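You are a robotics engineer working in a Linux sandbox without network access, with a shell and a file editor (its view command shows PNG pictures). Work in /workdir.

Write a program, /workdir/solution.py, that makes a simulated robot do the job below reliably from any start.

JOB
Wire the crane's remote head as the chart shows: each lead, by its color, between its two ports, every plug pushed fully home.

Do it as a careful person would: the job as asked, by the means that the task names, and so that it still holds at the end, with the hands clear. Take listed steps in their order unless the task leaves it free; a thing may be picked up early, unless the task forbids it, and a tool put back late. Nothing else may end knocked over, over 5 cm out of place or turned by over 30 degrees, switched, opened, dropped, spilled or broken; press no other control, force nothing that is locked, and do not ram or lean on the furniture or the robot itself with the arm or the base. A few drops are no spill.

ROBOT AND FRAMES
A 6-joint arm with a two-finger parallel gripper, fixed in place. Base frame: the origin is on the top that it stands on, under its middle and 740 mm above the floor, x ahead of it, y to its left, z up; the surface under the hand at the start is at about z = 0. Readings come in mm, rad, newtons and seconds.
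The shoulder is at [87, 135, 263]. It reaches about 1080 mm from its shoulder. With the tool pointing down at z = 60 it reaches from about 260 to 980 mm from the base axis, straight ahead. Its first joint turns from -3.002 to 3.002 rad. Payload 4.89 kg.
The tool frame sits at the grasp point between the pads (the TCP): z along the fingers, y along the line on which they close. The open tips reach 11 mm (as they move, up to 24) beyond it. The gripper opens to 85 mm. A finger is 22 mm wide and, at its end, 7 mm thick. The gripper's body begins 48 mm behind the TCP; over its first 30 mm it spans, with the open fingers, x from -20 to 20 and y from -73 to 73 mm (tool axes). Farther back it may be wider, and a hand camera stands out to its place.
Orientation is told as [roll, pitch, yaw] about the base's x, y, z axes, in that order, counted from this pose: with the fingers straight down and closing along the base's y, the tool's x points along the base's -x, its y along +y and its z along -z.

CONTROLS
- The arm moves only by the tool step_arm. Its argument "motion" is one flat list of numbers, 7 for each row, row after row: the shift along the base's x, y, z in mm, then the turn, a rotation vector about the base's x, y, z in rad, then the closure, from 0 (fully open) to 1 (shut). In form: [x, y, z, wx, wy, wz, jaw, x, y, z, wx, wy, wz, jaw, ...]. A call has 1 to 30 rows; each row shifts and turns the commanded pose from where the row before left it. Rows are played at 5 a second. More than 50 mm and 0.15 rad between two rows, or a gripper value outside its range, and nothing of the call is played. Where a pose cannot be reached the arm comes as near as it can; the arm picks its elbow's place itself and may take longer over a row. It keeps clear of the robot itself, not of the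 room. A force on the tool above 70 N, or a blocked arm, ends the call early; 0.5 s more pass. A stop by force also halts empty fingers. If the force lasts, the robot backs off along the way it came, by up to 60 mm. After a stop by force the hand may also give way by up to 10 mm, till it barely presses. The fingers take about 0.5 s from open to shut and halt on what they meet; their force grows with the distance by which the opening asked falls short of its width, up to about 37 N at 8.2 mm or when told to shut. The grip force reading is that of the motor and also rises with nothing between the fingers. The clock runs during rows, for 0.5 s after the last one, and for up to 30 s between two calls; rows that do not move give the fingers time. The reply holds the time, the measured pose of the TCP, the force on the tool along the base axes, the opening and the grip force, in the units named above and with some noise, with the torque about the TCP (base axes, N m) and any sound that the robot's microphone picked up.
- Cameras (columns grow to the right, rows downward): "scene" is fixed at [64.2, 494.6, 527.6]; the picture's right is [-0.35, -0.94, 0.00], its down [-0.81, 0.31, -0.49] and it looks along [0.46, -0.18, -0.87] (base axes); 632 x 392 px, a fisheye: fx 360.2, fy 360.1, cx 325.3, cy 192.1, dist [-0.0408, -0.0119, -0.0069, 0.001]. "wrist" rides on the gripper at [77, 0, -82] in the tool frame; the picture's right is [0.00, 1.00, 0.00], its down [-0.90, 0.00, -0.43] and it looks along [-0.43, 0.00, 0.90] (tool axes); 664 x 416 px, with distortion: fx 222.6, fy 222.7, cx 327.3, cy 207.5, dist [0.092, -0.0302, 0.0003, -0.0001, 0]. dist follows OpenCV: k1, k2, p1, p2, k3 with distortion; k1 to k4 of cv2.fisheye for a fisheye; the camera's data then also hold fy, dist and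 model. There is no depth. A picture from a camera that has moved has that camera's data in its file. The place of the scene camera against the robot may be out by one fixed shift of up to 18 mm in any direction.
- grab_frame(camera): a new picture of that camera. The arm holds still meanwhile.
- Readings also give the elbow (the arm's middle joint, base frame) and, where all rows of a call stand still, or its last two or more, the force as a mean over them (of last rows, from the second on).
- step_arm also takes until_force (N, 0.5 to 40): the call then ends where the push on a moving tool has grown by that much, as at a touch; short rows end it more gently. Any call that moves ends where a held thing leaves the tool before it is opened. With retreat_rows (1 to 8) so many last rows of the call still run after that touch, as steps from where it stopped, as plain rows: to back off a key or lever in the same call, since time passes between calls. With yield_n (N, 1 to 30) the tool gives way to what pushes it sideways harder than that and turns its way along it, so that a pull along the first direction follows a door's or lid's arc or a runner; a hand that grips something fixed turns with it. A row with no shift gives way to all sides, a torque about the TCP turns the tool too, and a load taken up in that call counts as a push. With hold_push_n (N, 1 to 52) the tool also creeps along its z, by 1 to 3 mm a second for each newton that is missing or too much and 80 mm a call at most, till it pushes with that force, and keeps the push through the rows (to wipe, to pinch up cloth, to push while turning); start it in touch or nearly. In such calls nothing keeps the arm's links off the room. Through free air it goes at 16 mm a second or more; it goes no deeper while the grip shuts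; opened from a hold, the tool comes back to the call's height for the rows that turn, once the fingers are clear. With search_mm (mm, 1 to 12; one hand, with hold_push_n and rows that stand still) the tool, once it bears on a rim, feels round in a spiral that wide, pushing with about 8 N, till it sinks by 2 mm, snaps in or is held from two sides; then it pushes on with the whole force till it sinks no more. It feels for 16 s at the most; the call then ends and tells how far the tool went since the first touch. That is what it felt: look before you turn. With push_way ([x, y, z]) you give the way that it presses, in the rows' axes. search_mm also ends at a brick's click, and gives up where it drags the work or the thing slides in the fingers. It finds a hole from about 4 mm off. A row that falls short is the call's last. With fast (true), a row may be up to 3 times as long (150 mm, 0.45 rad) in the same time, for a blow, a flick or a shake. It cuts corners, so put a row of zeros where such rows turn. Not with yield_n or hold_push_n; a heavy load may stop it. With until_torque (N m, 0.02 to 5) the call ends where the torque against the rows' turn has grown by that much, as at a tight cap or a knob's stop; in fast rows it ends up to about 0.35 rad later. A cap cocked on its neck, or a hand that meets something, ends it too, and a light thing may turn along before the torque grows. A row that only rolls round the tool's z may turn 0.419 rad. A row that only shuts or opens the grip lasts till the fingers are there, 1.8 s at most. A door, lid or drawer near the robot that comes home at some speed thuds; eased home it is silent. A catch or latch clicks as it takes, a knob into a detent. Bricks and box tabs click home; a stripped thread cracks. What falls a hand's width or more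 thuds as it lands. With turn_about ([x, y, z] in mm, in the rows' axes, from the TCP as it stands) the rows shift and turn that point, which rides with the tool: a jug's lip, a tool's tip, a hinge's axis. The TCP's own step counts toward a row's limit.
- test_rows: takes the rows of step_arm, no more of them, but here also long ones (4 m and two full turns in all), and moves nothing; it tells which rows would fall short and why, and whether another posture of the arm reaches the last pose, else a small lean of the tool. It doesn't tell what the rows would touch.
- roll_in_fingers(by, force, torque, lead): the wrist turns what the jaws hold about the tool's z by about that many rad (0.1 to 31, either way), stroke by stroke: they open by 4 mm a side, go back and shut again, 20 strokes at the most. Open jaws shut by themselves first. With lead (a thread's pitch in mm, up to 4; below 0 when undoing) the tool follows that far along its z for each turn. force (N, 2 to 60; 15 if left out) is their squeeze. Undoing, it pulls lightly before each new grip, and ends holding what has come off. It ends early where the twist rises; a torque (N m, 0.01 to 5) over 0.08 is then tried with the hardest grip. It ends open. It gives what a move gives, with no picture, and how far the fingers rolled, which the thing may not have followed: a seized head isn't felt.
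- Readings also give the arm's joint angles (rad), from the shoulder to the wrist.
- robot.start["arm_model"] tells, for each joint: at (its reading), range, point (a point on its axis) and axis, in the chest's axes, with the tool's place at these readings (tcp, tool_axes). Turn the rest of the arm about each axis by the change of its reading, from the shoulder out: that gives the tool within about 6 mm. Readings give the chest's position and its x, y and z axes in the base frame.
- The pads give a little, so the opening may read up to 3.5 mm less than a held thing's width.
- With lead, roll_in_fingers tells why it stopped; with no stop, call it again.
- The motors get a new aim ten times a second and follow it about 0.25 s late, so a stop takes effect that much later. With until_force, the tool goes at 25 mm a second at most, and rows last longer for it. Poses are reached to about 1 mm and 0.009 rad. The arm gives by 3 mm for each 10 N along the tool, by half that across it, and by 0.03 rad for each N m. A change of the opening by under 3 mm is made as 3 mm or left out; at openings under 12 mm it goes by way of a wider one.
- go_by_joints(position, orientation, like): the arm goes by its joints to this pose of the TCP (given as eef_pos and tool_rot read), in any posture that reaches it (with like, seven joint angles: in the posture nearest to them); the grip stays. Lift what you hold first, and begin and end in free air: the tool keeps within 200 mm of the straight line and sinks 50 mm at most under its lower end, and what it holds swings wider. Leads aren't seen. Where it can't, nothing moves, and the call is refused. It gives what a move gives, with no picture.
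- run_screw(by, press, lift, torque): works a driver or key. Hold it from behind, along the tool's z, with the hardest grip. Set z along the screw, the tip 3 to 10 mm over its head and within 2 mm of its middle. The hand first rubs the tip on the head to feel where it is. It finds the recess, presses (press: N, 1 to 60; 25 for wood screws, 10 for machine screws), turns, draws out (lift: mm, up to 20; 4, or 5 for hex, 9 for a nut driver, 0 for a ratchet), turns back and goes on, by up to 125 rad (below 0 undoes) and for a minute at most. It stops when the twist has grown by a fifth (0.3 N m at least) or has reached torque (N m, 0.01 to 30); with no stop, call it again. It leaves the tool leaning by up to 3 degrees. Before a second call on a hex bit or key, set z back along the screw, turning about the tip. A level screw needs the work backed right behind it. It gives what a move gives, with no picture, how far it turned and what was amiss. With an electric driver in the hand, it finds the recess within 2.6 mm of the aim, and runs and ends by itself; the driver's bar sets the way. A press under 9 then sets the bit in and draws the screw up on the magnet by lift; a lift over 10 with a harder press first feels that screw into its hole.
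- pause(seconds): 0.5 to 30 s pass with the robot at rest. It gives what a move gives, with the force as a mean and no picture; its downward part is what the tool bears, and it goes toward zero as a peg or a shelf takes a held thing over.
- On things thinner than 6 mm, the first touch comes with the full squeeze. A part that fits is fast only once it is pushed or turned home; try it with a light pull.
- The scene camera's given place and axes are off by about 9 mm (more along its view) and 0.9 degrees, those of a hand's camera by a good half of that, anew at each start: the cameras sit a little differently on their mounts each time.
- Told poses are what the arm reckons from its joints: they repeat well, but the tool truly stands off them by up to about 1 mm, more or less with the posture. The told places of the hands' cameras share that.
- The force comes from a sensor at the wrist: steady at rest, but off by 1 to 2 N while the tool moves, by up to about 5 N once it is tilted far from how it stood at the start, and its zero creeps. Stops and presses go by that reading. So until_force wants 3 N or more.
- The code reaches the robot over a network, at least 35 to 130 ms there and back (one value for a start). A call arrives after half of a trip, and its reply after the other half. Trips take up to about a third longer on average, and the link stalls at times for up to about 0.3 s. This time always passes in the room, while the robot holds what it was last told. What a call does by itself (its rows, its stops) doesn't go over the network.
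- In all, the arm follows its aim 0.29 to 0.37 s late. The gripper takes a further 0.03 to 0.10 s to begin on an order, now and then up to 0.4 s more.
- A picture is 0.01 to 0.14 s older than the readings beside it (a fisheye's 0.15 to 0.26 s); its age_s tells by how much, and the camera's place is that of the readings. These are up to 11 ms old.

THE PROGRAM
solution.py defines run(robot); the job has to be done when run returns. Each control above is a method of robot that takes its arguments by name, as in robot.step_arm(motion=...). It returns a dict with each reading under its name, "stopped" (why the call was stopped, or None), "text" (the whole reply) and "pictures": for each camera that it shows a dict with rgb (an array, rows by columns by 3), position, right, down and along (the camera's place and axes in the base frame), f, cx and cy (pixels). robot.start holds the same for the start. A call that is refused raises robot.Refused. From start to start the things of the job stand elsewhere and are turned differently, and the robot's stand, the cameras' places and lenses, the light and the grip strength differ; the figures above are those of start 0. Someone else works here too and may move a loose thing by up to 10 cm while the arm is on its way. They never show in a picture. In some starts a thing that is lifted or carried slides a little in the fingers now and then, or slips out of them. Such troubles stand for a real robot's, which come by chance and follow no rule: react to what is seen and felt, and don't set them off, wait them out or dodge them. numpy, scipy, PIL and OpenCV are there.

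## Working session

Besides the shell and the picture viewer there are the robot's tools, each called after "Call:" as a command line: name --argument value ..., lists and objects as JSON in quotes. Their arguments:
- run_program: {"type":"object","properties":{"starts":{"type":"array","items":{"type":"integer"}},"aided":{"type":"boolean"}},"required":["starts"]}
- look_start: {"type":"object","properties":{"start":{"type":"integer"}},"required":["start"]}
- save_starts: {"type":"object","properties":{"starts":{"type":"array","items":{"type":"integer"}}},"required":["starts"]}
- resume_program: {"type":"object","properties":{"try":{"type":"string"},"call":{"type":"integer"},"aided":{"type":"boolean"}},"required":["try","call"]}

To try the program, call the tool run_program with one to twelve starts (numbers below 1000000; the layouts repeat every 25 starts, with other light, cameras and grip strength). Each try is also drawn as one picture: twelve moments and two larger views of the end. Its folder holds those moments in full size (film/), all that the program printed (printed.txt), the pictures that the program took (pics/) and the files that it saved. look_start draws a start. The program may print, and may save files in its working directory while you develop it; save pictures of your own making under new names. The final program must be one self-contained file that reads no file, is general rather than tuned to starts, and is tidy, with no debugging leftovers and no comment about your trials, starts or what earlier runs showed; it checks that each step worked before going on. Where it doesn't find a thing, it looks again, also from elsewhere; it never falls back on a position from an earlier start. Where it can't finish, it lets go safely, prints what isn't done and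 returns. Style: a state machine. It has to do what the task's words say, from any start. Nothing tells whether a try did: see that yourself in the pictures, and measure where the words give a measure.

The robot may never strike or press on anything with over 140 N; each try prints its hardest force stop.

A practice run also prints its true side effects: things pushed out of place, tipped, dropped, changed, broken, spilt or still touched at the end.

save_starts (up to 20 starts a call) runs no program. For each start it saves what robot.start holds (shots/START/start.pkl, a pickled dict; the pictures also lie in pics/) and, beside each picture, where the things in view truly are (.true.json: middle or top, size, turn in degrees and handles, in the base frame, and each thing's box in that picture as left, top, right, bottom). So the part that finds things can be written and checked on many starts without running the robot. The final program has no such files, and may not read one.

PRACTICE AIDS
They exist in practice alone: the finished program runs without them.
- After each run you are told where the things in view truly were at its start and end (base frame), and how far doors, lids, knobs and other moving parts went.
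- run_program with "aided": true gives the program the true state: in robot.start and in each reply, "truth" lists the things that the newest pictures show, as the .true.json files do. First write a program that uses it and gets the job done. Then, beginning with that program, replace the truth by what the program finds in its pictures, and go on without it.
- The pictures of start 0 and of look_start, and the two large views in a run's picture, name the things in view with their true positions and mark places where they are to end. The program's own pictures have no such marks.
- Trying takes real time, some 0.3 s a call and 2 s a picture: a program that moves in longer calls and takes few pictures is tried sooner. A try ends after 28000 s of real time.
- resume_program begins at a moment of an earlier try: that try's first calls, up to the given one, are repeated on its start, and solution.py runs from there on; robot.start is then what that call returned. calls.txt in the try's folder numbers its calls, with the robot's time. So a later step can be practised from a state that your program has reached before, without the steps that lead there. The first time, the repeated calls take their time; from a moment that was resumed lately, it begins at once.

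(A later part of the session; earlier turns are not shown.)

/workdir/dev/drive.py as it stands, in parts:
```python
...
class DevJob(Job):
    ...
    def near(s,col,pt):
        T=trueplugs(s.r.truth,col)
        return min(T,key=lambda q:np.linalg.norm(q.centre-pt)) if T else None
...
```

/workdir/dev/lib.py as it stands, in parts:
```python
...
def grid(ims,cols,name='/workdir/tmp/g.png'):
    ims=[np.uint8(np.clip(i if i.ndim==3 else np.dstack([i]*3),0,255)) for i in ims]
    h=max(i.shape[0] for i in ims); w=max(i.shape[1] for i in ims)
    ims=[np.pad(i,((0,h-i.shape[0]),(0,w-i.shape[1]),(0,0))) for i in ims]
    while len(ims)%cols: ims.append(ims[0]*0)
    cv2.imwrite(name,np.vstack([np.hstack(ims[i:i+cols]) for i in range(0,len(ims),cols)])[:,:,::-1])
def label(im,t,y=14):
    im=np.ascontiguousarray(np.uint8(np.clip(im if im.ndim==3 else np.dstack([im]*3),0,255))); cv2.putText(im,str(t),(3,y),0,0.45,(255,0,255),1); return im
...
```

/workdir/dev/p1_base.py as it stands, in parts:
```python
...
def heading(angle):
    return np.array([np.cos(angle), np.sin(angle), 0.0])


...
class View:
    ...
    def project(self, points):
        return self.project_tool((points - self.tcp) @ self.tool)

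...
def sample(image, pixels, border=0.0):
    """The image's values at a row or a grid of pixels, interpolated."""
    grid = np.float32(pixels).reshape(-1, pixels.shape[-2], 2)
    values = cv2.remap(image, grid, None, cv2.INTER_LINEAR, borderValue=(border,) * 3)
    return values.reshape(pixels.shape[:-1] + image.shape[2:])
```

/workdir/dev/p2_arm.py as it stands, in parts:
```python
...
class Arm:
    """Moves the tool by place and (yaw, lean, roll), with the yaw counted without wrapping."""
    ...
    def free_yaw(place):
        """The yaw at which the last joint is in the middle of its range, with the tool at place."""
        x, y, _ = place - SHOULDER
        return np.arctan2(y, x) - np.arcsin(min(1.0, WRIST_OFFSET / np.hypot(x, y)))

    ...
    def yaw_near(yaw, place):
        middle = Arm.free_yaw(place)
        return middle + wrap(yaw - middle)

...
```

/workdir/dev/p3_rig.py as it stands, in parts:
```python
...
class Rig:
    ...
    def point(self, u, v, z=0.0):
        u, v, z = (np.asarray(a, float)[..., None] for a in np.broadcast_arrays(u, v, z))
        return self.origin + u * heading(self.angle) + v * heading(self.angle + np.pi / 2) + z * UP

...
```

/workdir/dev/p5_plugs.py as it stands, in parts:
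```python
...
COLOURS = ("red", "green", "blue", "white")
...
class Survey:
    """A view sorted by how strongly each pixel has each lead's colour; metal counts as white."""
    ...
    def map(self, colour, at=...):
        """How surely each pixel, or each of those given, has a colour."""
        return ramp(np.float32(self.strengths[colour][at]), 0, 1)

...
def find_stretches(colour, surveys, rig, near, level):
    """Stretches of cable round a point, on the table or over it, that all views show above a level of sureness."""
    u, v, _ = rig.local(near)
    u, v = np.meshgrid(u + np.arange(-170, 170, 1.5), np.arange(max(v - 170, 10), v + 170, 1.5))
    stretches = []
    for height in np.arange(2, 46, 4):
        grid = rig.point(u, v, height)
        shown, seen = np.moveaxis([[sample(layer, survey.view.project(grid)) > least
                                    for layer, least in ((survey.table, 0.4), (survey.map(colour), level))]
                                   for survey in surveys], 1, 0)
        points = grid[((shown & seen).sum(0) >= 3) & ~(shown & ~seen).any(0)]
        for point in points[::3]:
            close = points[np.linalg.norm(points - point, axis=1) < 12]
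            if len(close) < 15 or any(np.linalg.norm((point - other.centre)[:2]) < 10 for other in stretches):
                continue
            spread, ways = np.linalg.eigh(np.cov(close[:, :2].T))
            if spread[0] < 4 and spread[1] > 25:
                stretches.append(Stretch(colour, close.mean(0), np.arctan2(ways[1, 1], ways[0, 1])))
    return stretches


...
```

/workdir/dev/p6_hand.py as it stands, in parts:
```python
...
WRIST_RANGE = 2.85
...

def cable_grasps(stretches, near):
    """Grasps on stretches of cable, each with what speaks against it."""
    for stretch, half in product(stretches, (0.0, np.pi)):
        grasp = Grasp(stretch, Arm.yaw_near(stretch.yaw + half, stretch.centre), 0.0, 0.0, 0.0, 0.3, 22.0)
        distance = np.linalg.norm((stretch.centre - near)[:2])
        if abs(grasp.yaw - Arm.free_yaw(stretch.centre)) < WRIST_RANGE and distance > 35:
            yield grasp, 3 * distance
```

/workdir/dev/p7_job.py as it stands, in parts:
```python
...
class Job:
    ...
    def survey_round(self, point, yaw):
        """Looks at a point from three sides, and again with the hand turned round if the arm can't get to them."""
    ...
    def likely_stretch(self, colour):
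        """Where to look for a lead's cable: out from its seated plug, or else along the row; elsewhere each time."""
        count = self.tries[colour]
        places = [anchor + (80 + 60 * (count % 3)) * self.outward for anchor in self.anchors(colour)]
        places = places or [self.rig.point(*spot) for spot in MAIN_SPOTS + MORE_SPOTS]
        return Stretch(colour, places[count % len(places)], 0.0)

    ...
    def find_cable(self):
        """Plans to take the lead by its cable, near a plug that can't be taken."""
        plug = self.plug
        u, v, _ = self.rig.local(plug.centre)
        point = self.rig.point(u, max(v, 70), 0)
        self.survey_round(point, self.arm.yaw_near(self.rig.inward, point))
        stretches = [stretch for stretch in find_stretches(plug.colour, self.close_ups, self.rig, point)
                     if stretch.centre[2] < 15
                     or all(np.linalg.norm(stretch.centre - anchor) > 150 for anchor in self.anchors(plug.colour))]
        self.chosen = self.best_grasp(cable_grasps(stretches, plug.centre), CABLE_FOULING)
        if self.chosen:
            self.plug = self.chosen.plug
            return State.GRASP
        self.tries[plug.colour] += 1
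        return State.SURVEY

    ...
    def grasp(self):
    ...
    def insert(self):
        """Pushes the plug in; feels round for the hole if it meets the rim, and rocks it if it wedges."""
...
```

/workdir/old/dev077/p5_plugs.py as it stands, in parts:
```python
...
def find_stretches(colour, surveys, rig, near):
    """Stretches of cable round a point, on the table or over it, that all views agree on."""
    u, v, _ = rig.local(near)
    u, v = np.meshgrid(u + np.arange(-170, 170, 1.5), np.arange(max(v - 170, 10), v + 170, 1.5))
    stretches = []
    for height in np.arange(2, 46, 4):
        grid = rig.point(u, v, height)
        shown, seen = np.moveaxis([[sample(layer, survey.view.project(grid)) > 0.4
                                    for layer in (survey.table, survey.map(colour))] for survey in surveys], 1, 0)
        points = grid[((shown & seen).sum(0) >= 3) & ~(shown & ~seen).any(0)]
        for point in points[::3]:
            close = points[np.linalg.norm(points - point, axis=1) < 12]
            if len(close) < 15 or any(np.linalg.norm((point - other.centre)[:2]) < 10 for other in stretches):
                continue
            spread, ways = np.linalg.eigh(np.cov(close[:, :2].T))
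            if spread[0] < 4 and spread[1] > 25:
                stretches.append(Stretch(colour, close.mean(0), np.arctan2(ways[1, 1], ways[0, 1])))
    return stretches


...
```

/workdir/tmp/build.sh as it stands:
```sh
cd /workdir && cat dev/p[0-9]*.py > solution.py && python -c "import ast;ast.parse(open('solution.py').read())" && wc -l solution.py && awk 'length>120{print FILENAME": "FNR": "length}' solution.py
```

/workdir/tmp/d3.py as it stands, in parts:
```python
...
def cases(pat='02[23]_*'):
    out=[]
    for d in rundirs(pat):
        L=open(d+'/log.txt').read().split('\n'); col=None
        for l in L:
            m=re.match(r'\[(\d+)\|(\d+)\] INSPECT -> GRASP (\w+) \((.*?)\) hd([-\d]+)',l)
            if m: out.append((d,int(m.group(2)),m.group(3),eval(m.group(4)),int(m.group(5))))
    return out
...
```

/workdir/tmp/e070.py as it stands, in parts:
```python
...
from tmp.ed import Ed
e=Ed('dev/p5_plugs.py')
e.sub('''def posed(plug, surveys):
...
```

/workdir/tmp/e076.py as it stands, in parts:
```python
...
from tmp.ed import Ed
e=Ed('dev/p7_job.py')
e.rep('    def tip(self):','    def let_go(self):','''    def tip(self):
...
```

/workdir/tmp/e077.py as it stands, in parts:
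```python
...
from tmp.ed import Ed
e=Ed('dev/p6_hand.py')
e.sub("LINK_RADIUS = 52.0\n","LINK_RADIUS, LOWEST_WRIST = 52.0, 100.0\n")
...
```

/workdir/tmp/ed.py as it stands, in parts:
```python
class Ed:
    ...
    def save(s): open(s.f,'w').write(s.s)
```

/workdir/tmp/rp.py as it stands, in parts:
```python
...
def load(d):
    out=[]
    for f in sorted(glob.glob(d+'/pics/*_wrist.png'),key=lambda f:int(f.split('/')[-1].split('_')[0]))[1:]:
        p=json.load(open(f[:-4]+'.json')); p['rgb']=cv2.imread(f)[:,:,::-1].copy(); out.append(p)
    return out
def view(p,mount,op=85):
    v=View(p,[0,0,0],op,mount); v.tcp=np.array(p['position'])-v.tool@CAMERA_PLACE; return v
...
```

```bash
cd /workdir && cp old/dev077/p5_plugs.py dev/p5_plugs.py && cat > tmp/e081.py <<'E'
import sys; sys.path.insert(0,'/workdir')
from tmp.ed import Ed
e=Ed('dev/p5_plugs.py')
e.sub('''    """Stretches of cable round a point, on the table or over it, that all views agree on."""
''','''    """Stretches of cable round a point, on the table or over it, that all views agree on, if only faintly."""
''')
e.sub('''    for height in np.arange(2, 46, 4):
''','''    for level, height in product((0.4, 0.18), np.arange(2, 46, 4)):
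''')
e.sub('''        shown, seen = np.moveaxis([[sample(layer, survey.view.project(grid)) > 0.4
                                    for layer in (survey.table, survey.map(colour))] for survey in surveys], 1, 0)
''','''        shown, seen = np.moveaxis([[sample(layer, survey.view.project(grid)) > least
                                    for layer, least in ((survey.table, 0.4), (survey.map(colour), level))]
                                   for survey in surveys], 1, 0)
''')
e.sub("np.arctan2(ways[1, 1], ways[0, 1])))","np.arctan2(ways[1, 1], ways[0, 1]), match=level))")
e.save()
e=Ed('dev/p6_hand.py')
e.sub('''def cable_grasps(stretches, near):
    """Grasps on stretches of cable, each with what speaks against it."""
''','''def cable_grasps(stretches, near):
    """Grasps on stretches of cable near a likely stretch, or a little off a plug, each with what speaks against it."""
''')
e.sub('''        distance = np.linalg.norm((stretch.centre - near)[:2])
        if abs(grasp.yaw - Arm.free_yaw(stretch.centre)) < WRIST_RANGE and distance > 35:
            yield grasp, 3 * distance
''','''        distance = np.linalg.norm((stretch.centre - near.centre)[:2])
        if abs(grasp.yaw - Arm.free_yaw(stretch.centre)) < WRIST_RANGE and (distance > 35 or isinstance(near, Stretch)):
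            yield grasp, 3 * distance + 500 * (0.4 - stretch.match)
''')
e.save()
e=Ed('dev/p7_job.py')
e.sub('''        count = self.tries[colour]
        places =''','''        count = self.tries["cable", colour]
        places =''')
e.sub('''        """Plans to take the lead by its cable, near a plug that can't be taken."""
''','''        """Plans to take the lead by its cable, near a plug that can't be taken; it looks from a new side each time."""
''')
e.sub('''        self.survey_round(point, self.arm.yaw_near(self.rig.inward, point))
''','''        turn = self.tries["cable", plug.colour] * np.pi / 2
        self.tries["cable", plug.colour] += 1
        self.survey_round(point, self.arm.yaw_near(self.rig.inward + turn, point))
''')
e.sub("cable_grasps(stretches, plug.centre)","cable_grasps(stretches, plug)")
e.save()
E
python tmp/e081.py; sh tmp/build.sh; cat > tmp/a081.py <<'E'
import sys,re,time; sys.path.insert(0,'/workdir')
from tmp.rp import *
ims=[]; cases=[]
for d in sorted(glob.glob('/workdir/runs/0[3-7]*')):
    if not(os.path.exists(d+'/log.txt') and os.path.exists(d+'/cal.pkl') and os.path.isdir(d+'/pics')): continue
    for l in open(d+'/log.txt'):
        m=re.match(r'\[(\d+)\|(\d+)\] FIND_CABLE -> \w+ (\w)c?\((.*?)\)',l)
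        if m: cases.append((d,int(m.group(2)),m.group(3),eval(m.group(4)))); break
print(len(cases))
for d,c,col,p in cases[-12:]:
    P=load(d); o,a,m=pickle.load(open(d+'/cal.pkl','rb')); rig=Rig(o,a); col=[k for k in COLOURS if k[0]==col.lower()][0]
    C=[Survey(view(P[i],m),rig) for i in range(c,c+3)]; t=time.time(); S=find_stretches(col,C,rig,rig.point(p[0],max(p[1],70),0)); t=time.time()-t
    im=C[2].view.rgb.copy()
    for s in S:
        q=C[2].view.project(np.array([s.centre-3*heading(s.yaw),s.centre+3*heading(s.yaw)])); cv2.line(im,tuple(np.int32(q[0])),tuple(np.int32(q[1])),(255,0,255) if s.match>.3 else (0,255,255),3)
    ims.append(cv2.resize(label(im,'%s %s %.1fs'%(d[-12:],col,t)),None,fx=.72,fy=.72,interpolation=cv2.INTER_AREA))
grid(ims,4)
E
python tmp/a081.py
```

```text
1768 solution.py
12
```

View /workdir/tmp/g.png

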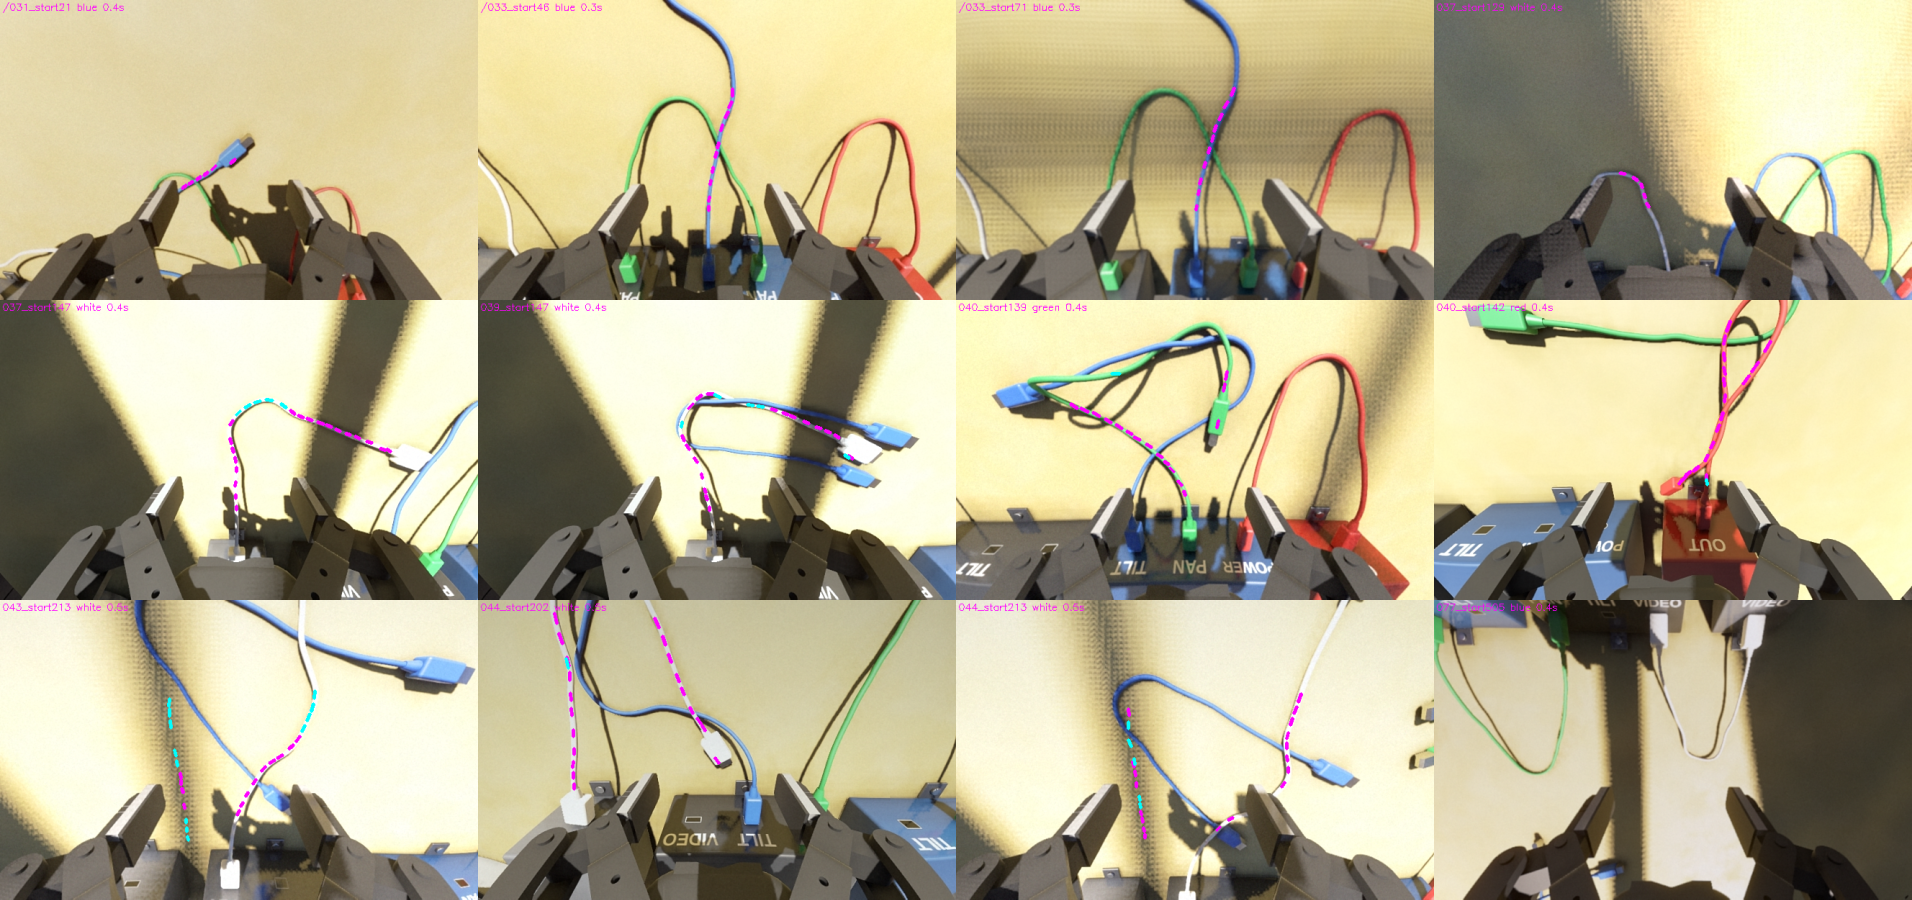

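```bash
cd /workdir && wc -l solution.py && ls; ls tmp | head -100; cat tmp/mkres.py; cat dev/drive.py
```

```text
1768 solution.py
dev
old
pics
runs
shots
solution.py
start0
tmp
__pycache__
a076.py
a077.py
a081.py
a1.py
a2.py
a3.py
a381.py
a4.py
a5.py
a515.py
a6.py
a7.py
a8.py
a9.py
b1.py
b2.py
b3.py
b4.py
b5.py
b6.py
b7.py
base.py
build.sh
c1.py
c2.py
c3.py
c310.pkl
c4.py
c9.py
cal.pkl
cal0.npy
cam.py
ch.py
cs.npy
cs.py
cs2.py
d1.py
d2.py
d3.py
dep.py
e070.py
e076.py
e077.py
e081.py
e1.py
ed.py
fl.py
fl2.py
fr.py
g.png
g1.png
g2.png
gl.py
gl2.py
grid.py
lay.py
lg.py
m0.png
m1.png
m2.png
m3.png
m4.png
mem.txt
mkcal.py
mkres.py
mont.py
mont2.py
mos.py
pk.txt
plan.py
plan2.py
pm.py
rl.py
rp.py
se.py
seat.py
seq.py
sol_drive.py
sol_roll.py
st.py
sv.py
t1.py
t2.py
t3.py
t4.py
t5.py
top.py
tp.sh
tr.py
tr2.py
trace_proto.py
unused.py
v.py
var1.py
var2.py
wv.py
import sys
run,call,seated,steps=sys.argv[1],int(sys.argv[2]),sys.argv[3],int(sys.argv[4]); state=sys.argv[5] if len(sys.argv)>5 else 'SURVEY'
open('/workdir/solution.py','w').write('''import sys; sys.path.insert(0,"/workdir")
from dev.drive import *
def run(robot):
    drive(robot,resume=(%r,%d),state=%r,maxsteps=%d,seated=%r)
'''%(run,call,state,steps,seated))
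"""dev driver: runs the Job with logging against the truth"""
from dev.lib import *
import dev.lib as L, time, traceback
D=np.radians
def fmt(x,n=1): return '('+','.join(('%.'+str(n)+'f')%v for v in np.atleast_1d(x))+')'
class DevJob(Job):
    def __init__(s,r):
        super().__init__(r); s.r=r; r.mount=s.arm.mount; s.out=open('log.txt','w'); s.brief=[]; s.hist=[]; s.notes=[]
    def log(s,*a): print(*a,file=s.out,flush=True)
    def near(s,col,pt):
        T=trueplugs(s.r.truth,col)
        return min(T,key=lambda q:np.linalg.norm(q.centre-pt)) if T else None
    def desc(s,p):
        t='%s%s%s h%.0f'%(p.colour[0].upper(),'c' if isinstance(p,Stretch) else '',fmt(s.rig.local(p.centre),0),np.degrees(wrap(p.yaw-s.rig.inward)))
        if isinstance(p,Stretch): return t
        t+=' m%.2f'%p.match+(' p%.0f'%np.degrees(p.pitch) if p.pitch else '')
        q=s.near(p.colour,p.centre)
        if q:
            e=(p.centre-q.centre)@q.axes; dy=np.degrees(wrap(p.yaw-q.yaw))
            if np.abs(e).max()>2 or abs(dy)>4 or abs(np.degrees(q.pitch-p.pitch))>3: t+=' ERR%s dy%.0f tp%.0f'%(fmt(e,0),dy,np.degrees(q.pitch))
        return t
    def is_seated(s,port,survey):
        e=seated_plug(s.rig,port); f=refine(e,[survey],(3,3,0,.05,0)); ok=super().is_seated(port,survey)
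        q=s.near(port.colour,e.centre)
        if not ok or f.match<.65: s.notes.append('seated?%s %s m%.2f%s true%s'%(port.u,ok,f.match,fmt(s.rig.local(f.centre)-s.rig.local(e.centre),0),q and fmt(s.rig.local(q.centre)-s.rig.local(e.centre),0)))
        return ok
    def is_hooked(s,*a):
        o=super().is_hooked(*a)
        if o: s.brief.append('hook')
        return o
    def best_grasp(s,*o):
        g=super().best_grasp(*o)
        if g: s.notes.append('{%sL%.0f%s b%.0f%s op%.0f%s f%.0f c%.0f}'%('F' if not g.kind[1] else '',np.degrees(g.lean),' r%.0f'%np.degrees(g.roll) if g.roll else '',g.back,' hi' if g.lift>2 else '',g.opening,' sw%.0f'%np.degrees(s.swing()) if s.port else '',g.fouling(s.close_ups),clearance(s.rig,g.place,g.angles,g.opening,s.seated)))
        else: s.notes.append('{none of %d}'%len(list(o[0])))
        return g
    def clear_spot(s,a):
        o=super().clear_spot(a); s.notes.append('to'+fmt(s.rig.local(o)[:2],0)+(' TIP' if a[2] else '')); return o
    def travel(s,place,an,**k):
        c=s.r.calls; o=super().travel(place,an,**k)
        if not o and c==s.r.calls: s.brief.append('REFUSE')
        return o
    def drawn_out(s,a,b):
        o=super().drawn_out(a,b); s.notes.append('out%+d%s r%+d'%(b,fmt(s.rig.local(o)[:2],0),np.sign(a[2]))); return o
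    def draw_taut(s):
        super().draw_taut(); s.notes.append('TAUT'); s.brief.append('taut')
    def way_overhead(s,end,*a):
        o=super().way_overhead(end,*a); s.notes.append('lane%s>%s'%(fmt(s.rig.local(o[1][0])[:2],0),fmt(s.rig.local(end)[:2],0))); return o
    def feels_home(s,port):
        o=super().feels_home(port)
        if not o or s.r.tag not in('PRESS_HOME',): s.brief.append('feel%d:%d'%(port.u,o))
        return o
    def push_home(s,rest):
        a=s.arm; P=a.play; T=[]
        def play(rows,**k):
            o=P(rows,**k); F=(a.force-rest)@turned(s.rig.angle); T.append('%.1f:%.0f%s%s'%(s.gap(),F[1],'(%.0f,%.0f)'%(F[0],F[2]) if max(abs(F[0]),abs(F[2]))>4 else '','S' if 'snap' in a.reading['text'] else '')); return o
        a.play=play; o=super().push_home(rest); a.play=P; s.notes.append(' '.join(T[-1:] if s.snapped else T[-4:]))
        return o
    def press(s,rows,force,**k):
        o=super().press(rows,force,**k); s.notes.append('%s%.1f%s'%('srch' if 'search_mm' in k else 'r',s.gap(),'S'*s.snapped))
        b='srch' if 'search_mm' in k else 'rock'
        if s.brief[-1:]!=[b]: s.brief.append(b)
        return o
    def carry(s):
        o=super().carry()
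        if o.name=='INSERT' and s.r.truth is not None:
            s.arm.look(); q=s.near(s.port.colour,s.arm.place)
            if q:
                e=(q.centre-s.held_centre())@turned(s.rig.inward); dy=np.degrees(wrap(q.yaw-s.rig.inward))
                s.notes.append('%s p%.0f'%(fmt(e),np.degrees(q.pitch))+(' y%.0f'%dy if abs(dy)>2 else ''))
        return o
    def step(s,state):
        s.r.tag=state.name; c0=s.r.calls; n0=len(s.r.meta); t0=time.process_time(); s.notes=[]
        nxt=super().step(state); n=state.name; x=''
        if n=='MEASURE_PORTS':
            x='%s %.2f %s'%(fmt(s.rig.origin),np.degrees(s.rig.angle),fmt(s.arm.mount*[1,1,1,1e3,1e3,1e3])); pickle.dump((s.rig.origin,s.rig.angle,s.arm.mount),open('cal.pkl','wb'))
        if n=='SURVEY': x=' '.join(c[0].upper()+fmt(s.rig.local(p.centre)[:2],0) for c in s.unfinished() for p in s.loose_plugs(c)) if nxt.name=='CHOOSE' else ''
        if n in('INSPECT','FIND_CABLE'): x=s.desc(s.plug)+' >%s%s'%(int(s.port.u) if s.port else 'aside',' HIGH' if s.overhead else '')
        if n=='GRASP': x='w%.1f'%s.arm.opening
        s.log('[%d|%d] %s -> %s'%(c0,n0,n,nxt.name),x,*s.notes,'cpu%.1f'%(time.process_time()-t0))
        s.hist.append(dict(call=s.r.calls,next=nxt.name,seated=[PORTS.index(p) for p in s.seated])); pickle.dump(s.hist,open('hist.pkl','wb'))
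        c=s.plug.colour[0] if s.plug else ''
        tag={('INSPECT','CHOOSE'):'?',('FIND_CABLE','GRASP'):'tug',('FIND_CABLE','SURVEY'):'notug',('GRASP','SURVEY'):'miss',('GRASP','PUT_DOWN'):'bad' if s.port else 'mv',('GRASP','TIP'):'tip',('CARRY','PUT_DOWN'):'slid',('CARRY','PUT_BACK'):'snag' if s.snagged else 'lost',('INSERT','PUT_DOWN'):'noins',('CHECK_ALL','SURVEY'):'POPPED',('RECOVER','SURVEY'):'RECOVER',('MEASURE_PORTS','FIND_DEVICES'):'recal',('FIND_DEVICES','FIND_DEVICES'):'refind'}.get((n,nxt.name))
        if tag: s.brief.append(c+':'+tag)
        if n=='PARK': s.brief.append(c+':park'+('' if nxt.name=='SURVEY' else '!'))
        if n=='CHECK_PORT': s.brief.append(c.upper()+'^'*bool(s.overhead)+('' if s.port in s.seated else '!'))
        return nxt
def drive(robot,resume=None,state='FIND_DEVICES',maxsteps=200,cls=DevJob,seated=''):
    r=Rec(robot); job=cls(r); state=State[state]; t0=time.time()
    if resume:
        d,call=resume; o,an,m=pickle.load(open('/workdir/runs/'+d+'/cal.pkl','rb')); job.arm.mount[:]=m; job.rig=Rig(o,an); pickle.dump((o,an,m),open('cal.pkl','wb')); r.calls=call
        if os.path.exists('/workdir/runs/'+d+'/hist.pkl'):
            h=[h for h in pickle.load(open('/workdir/runs/'+d+'/hist.pkl','rb')) if h['call']<=call]
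            if h: job.seated={PORTS[i] for i in h[-1]['seated']}
    job.seated|={p for p in PORTS if p.colour[0] in seated or str(PORTS.index(p)) in seated}
    try:
        for _ in range(maxsteps):
            if state is State.END: break
            state=job.step(state)
    except Exception: traceback.print_exc(file=sys.stdout)
    mv=open('moves.txt').read()
    print(' '.join(job.brief),'|',len(job.seated),{w:mv.count(w) for w in ('blocked','pop','thud','left the') if w in mv})
    return job
```

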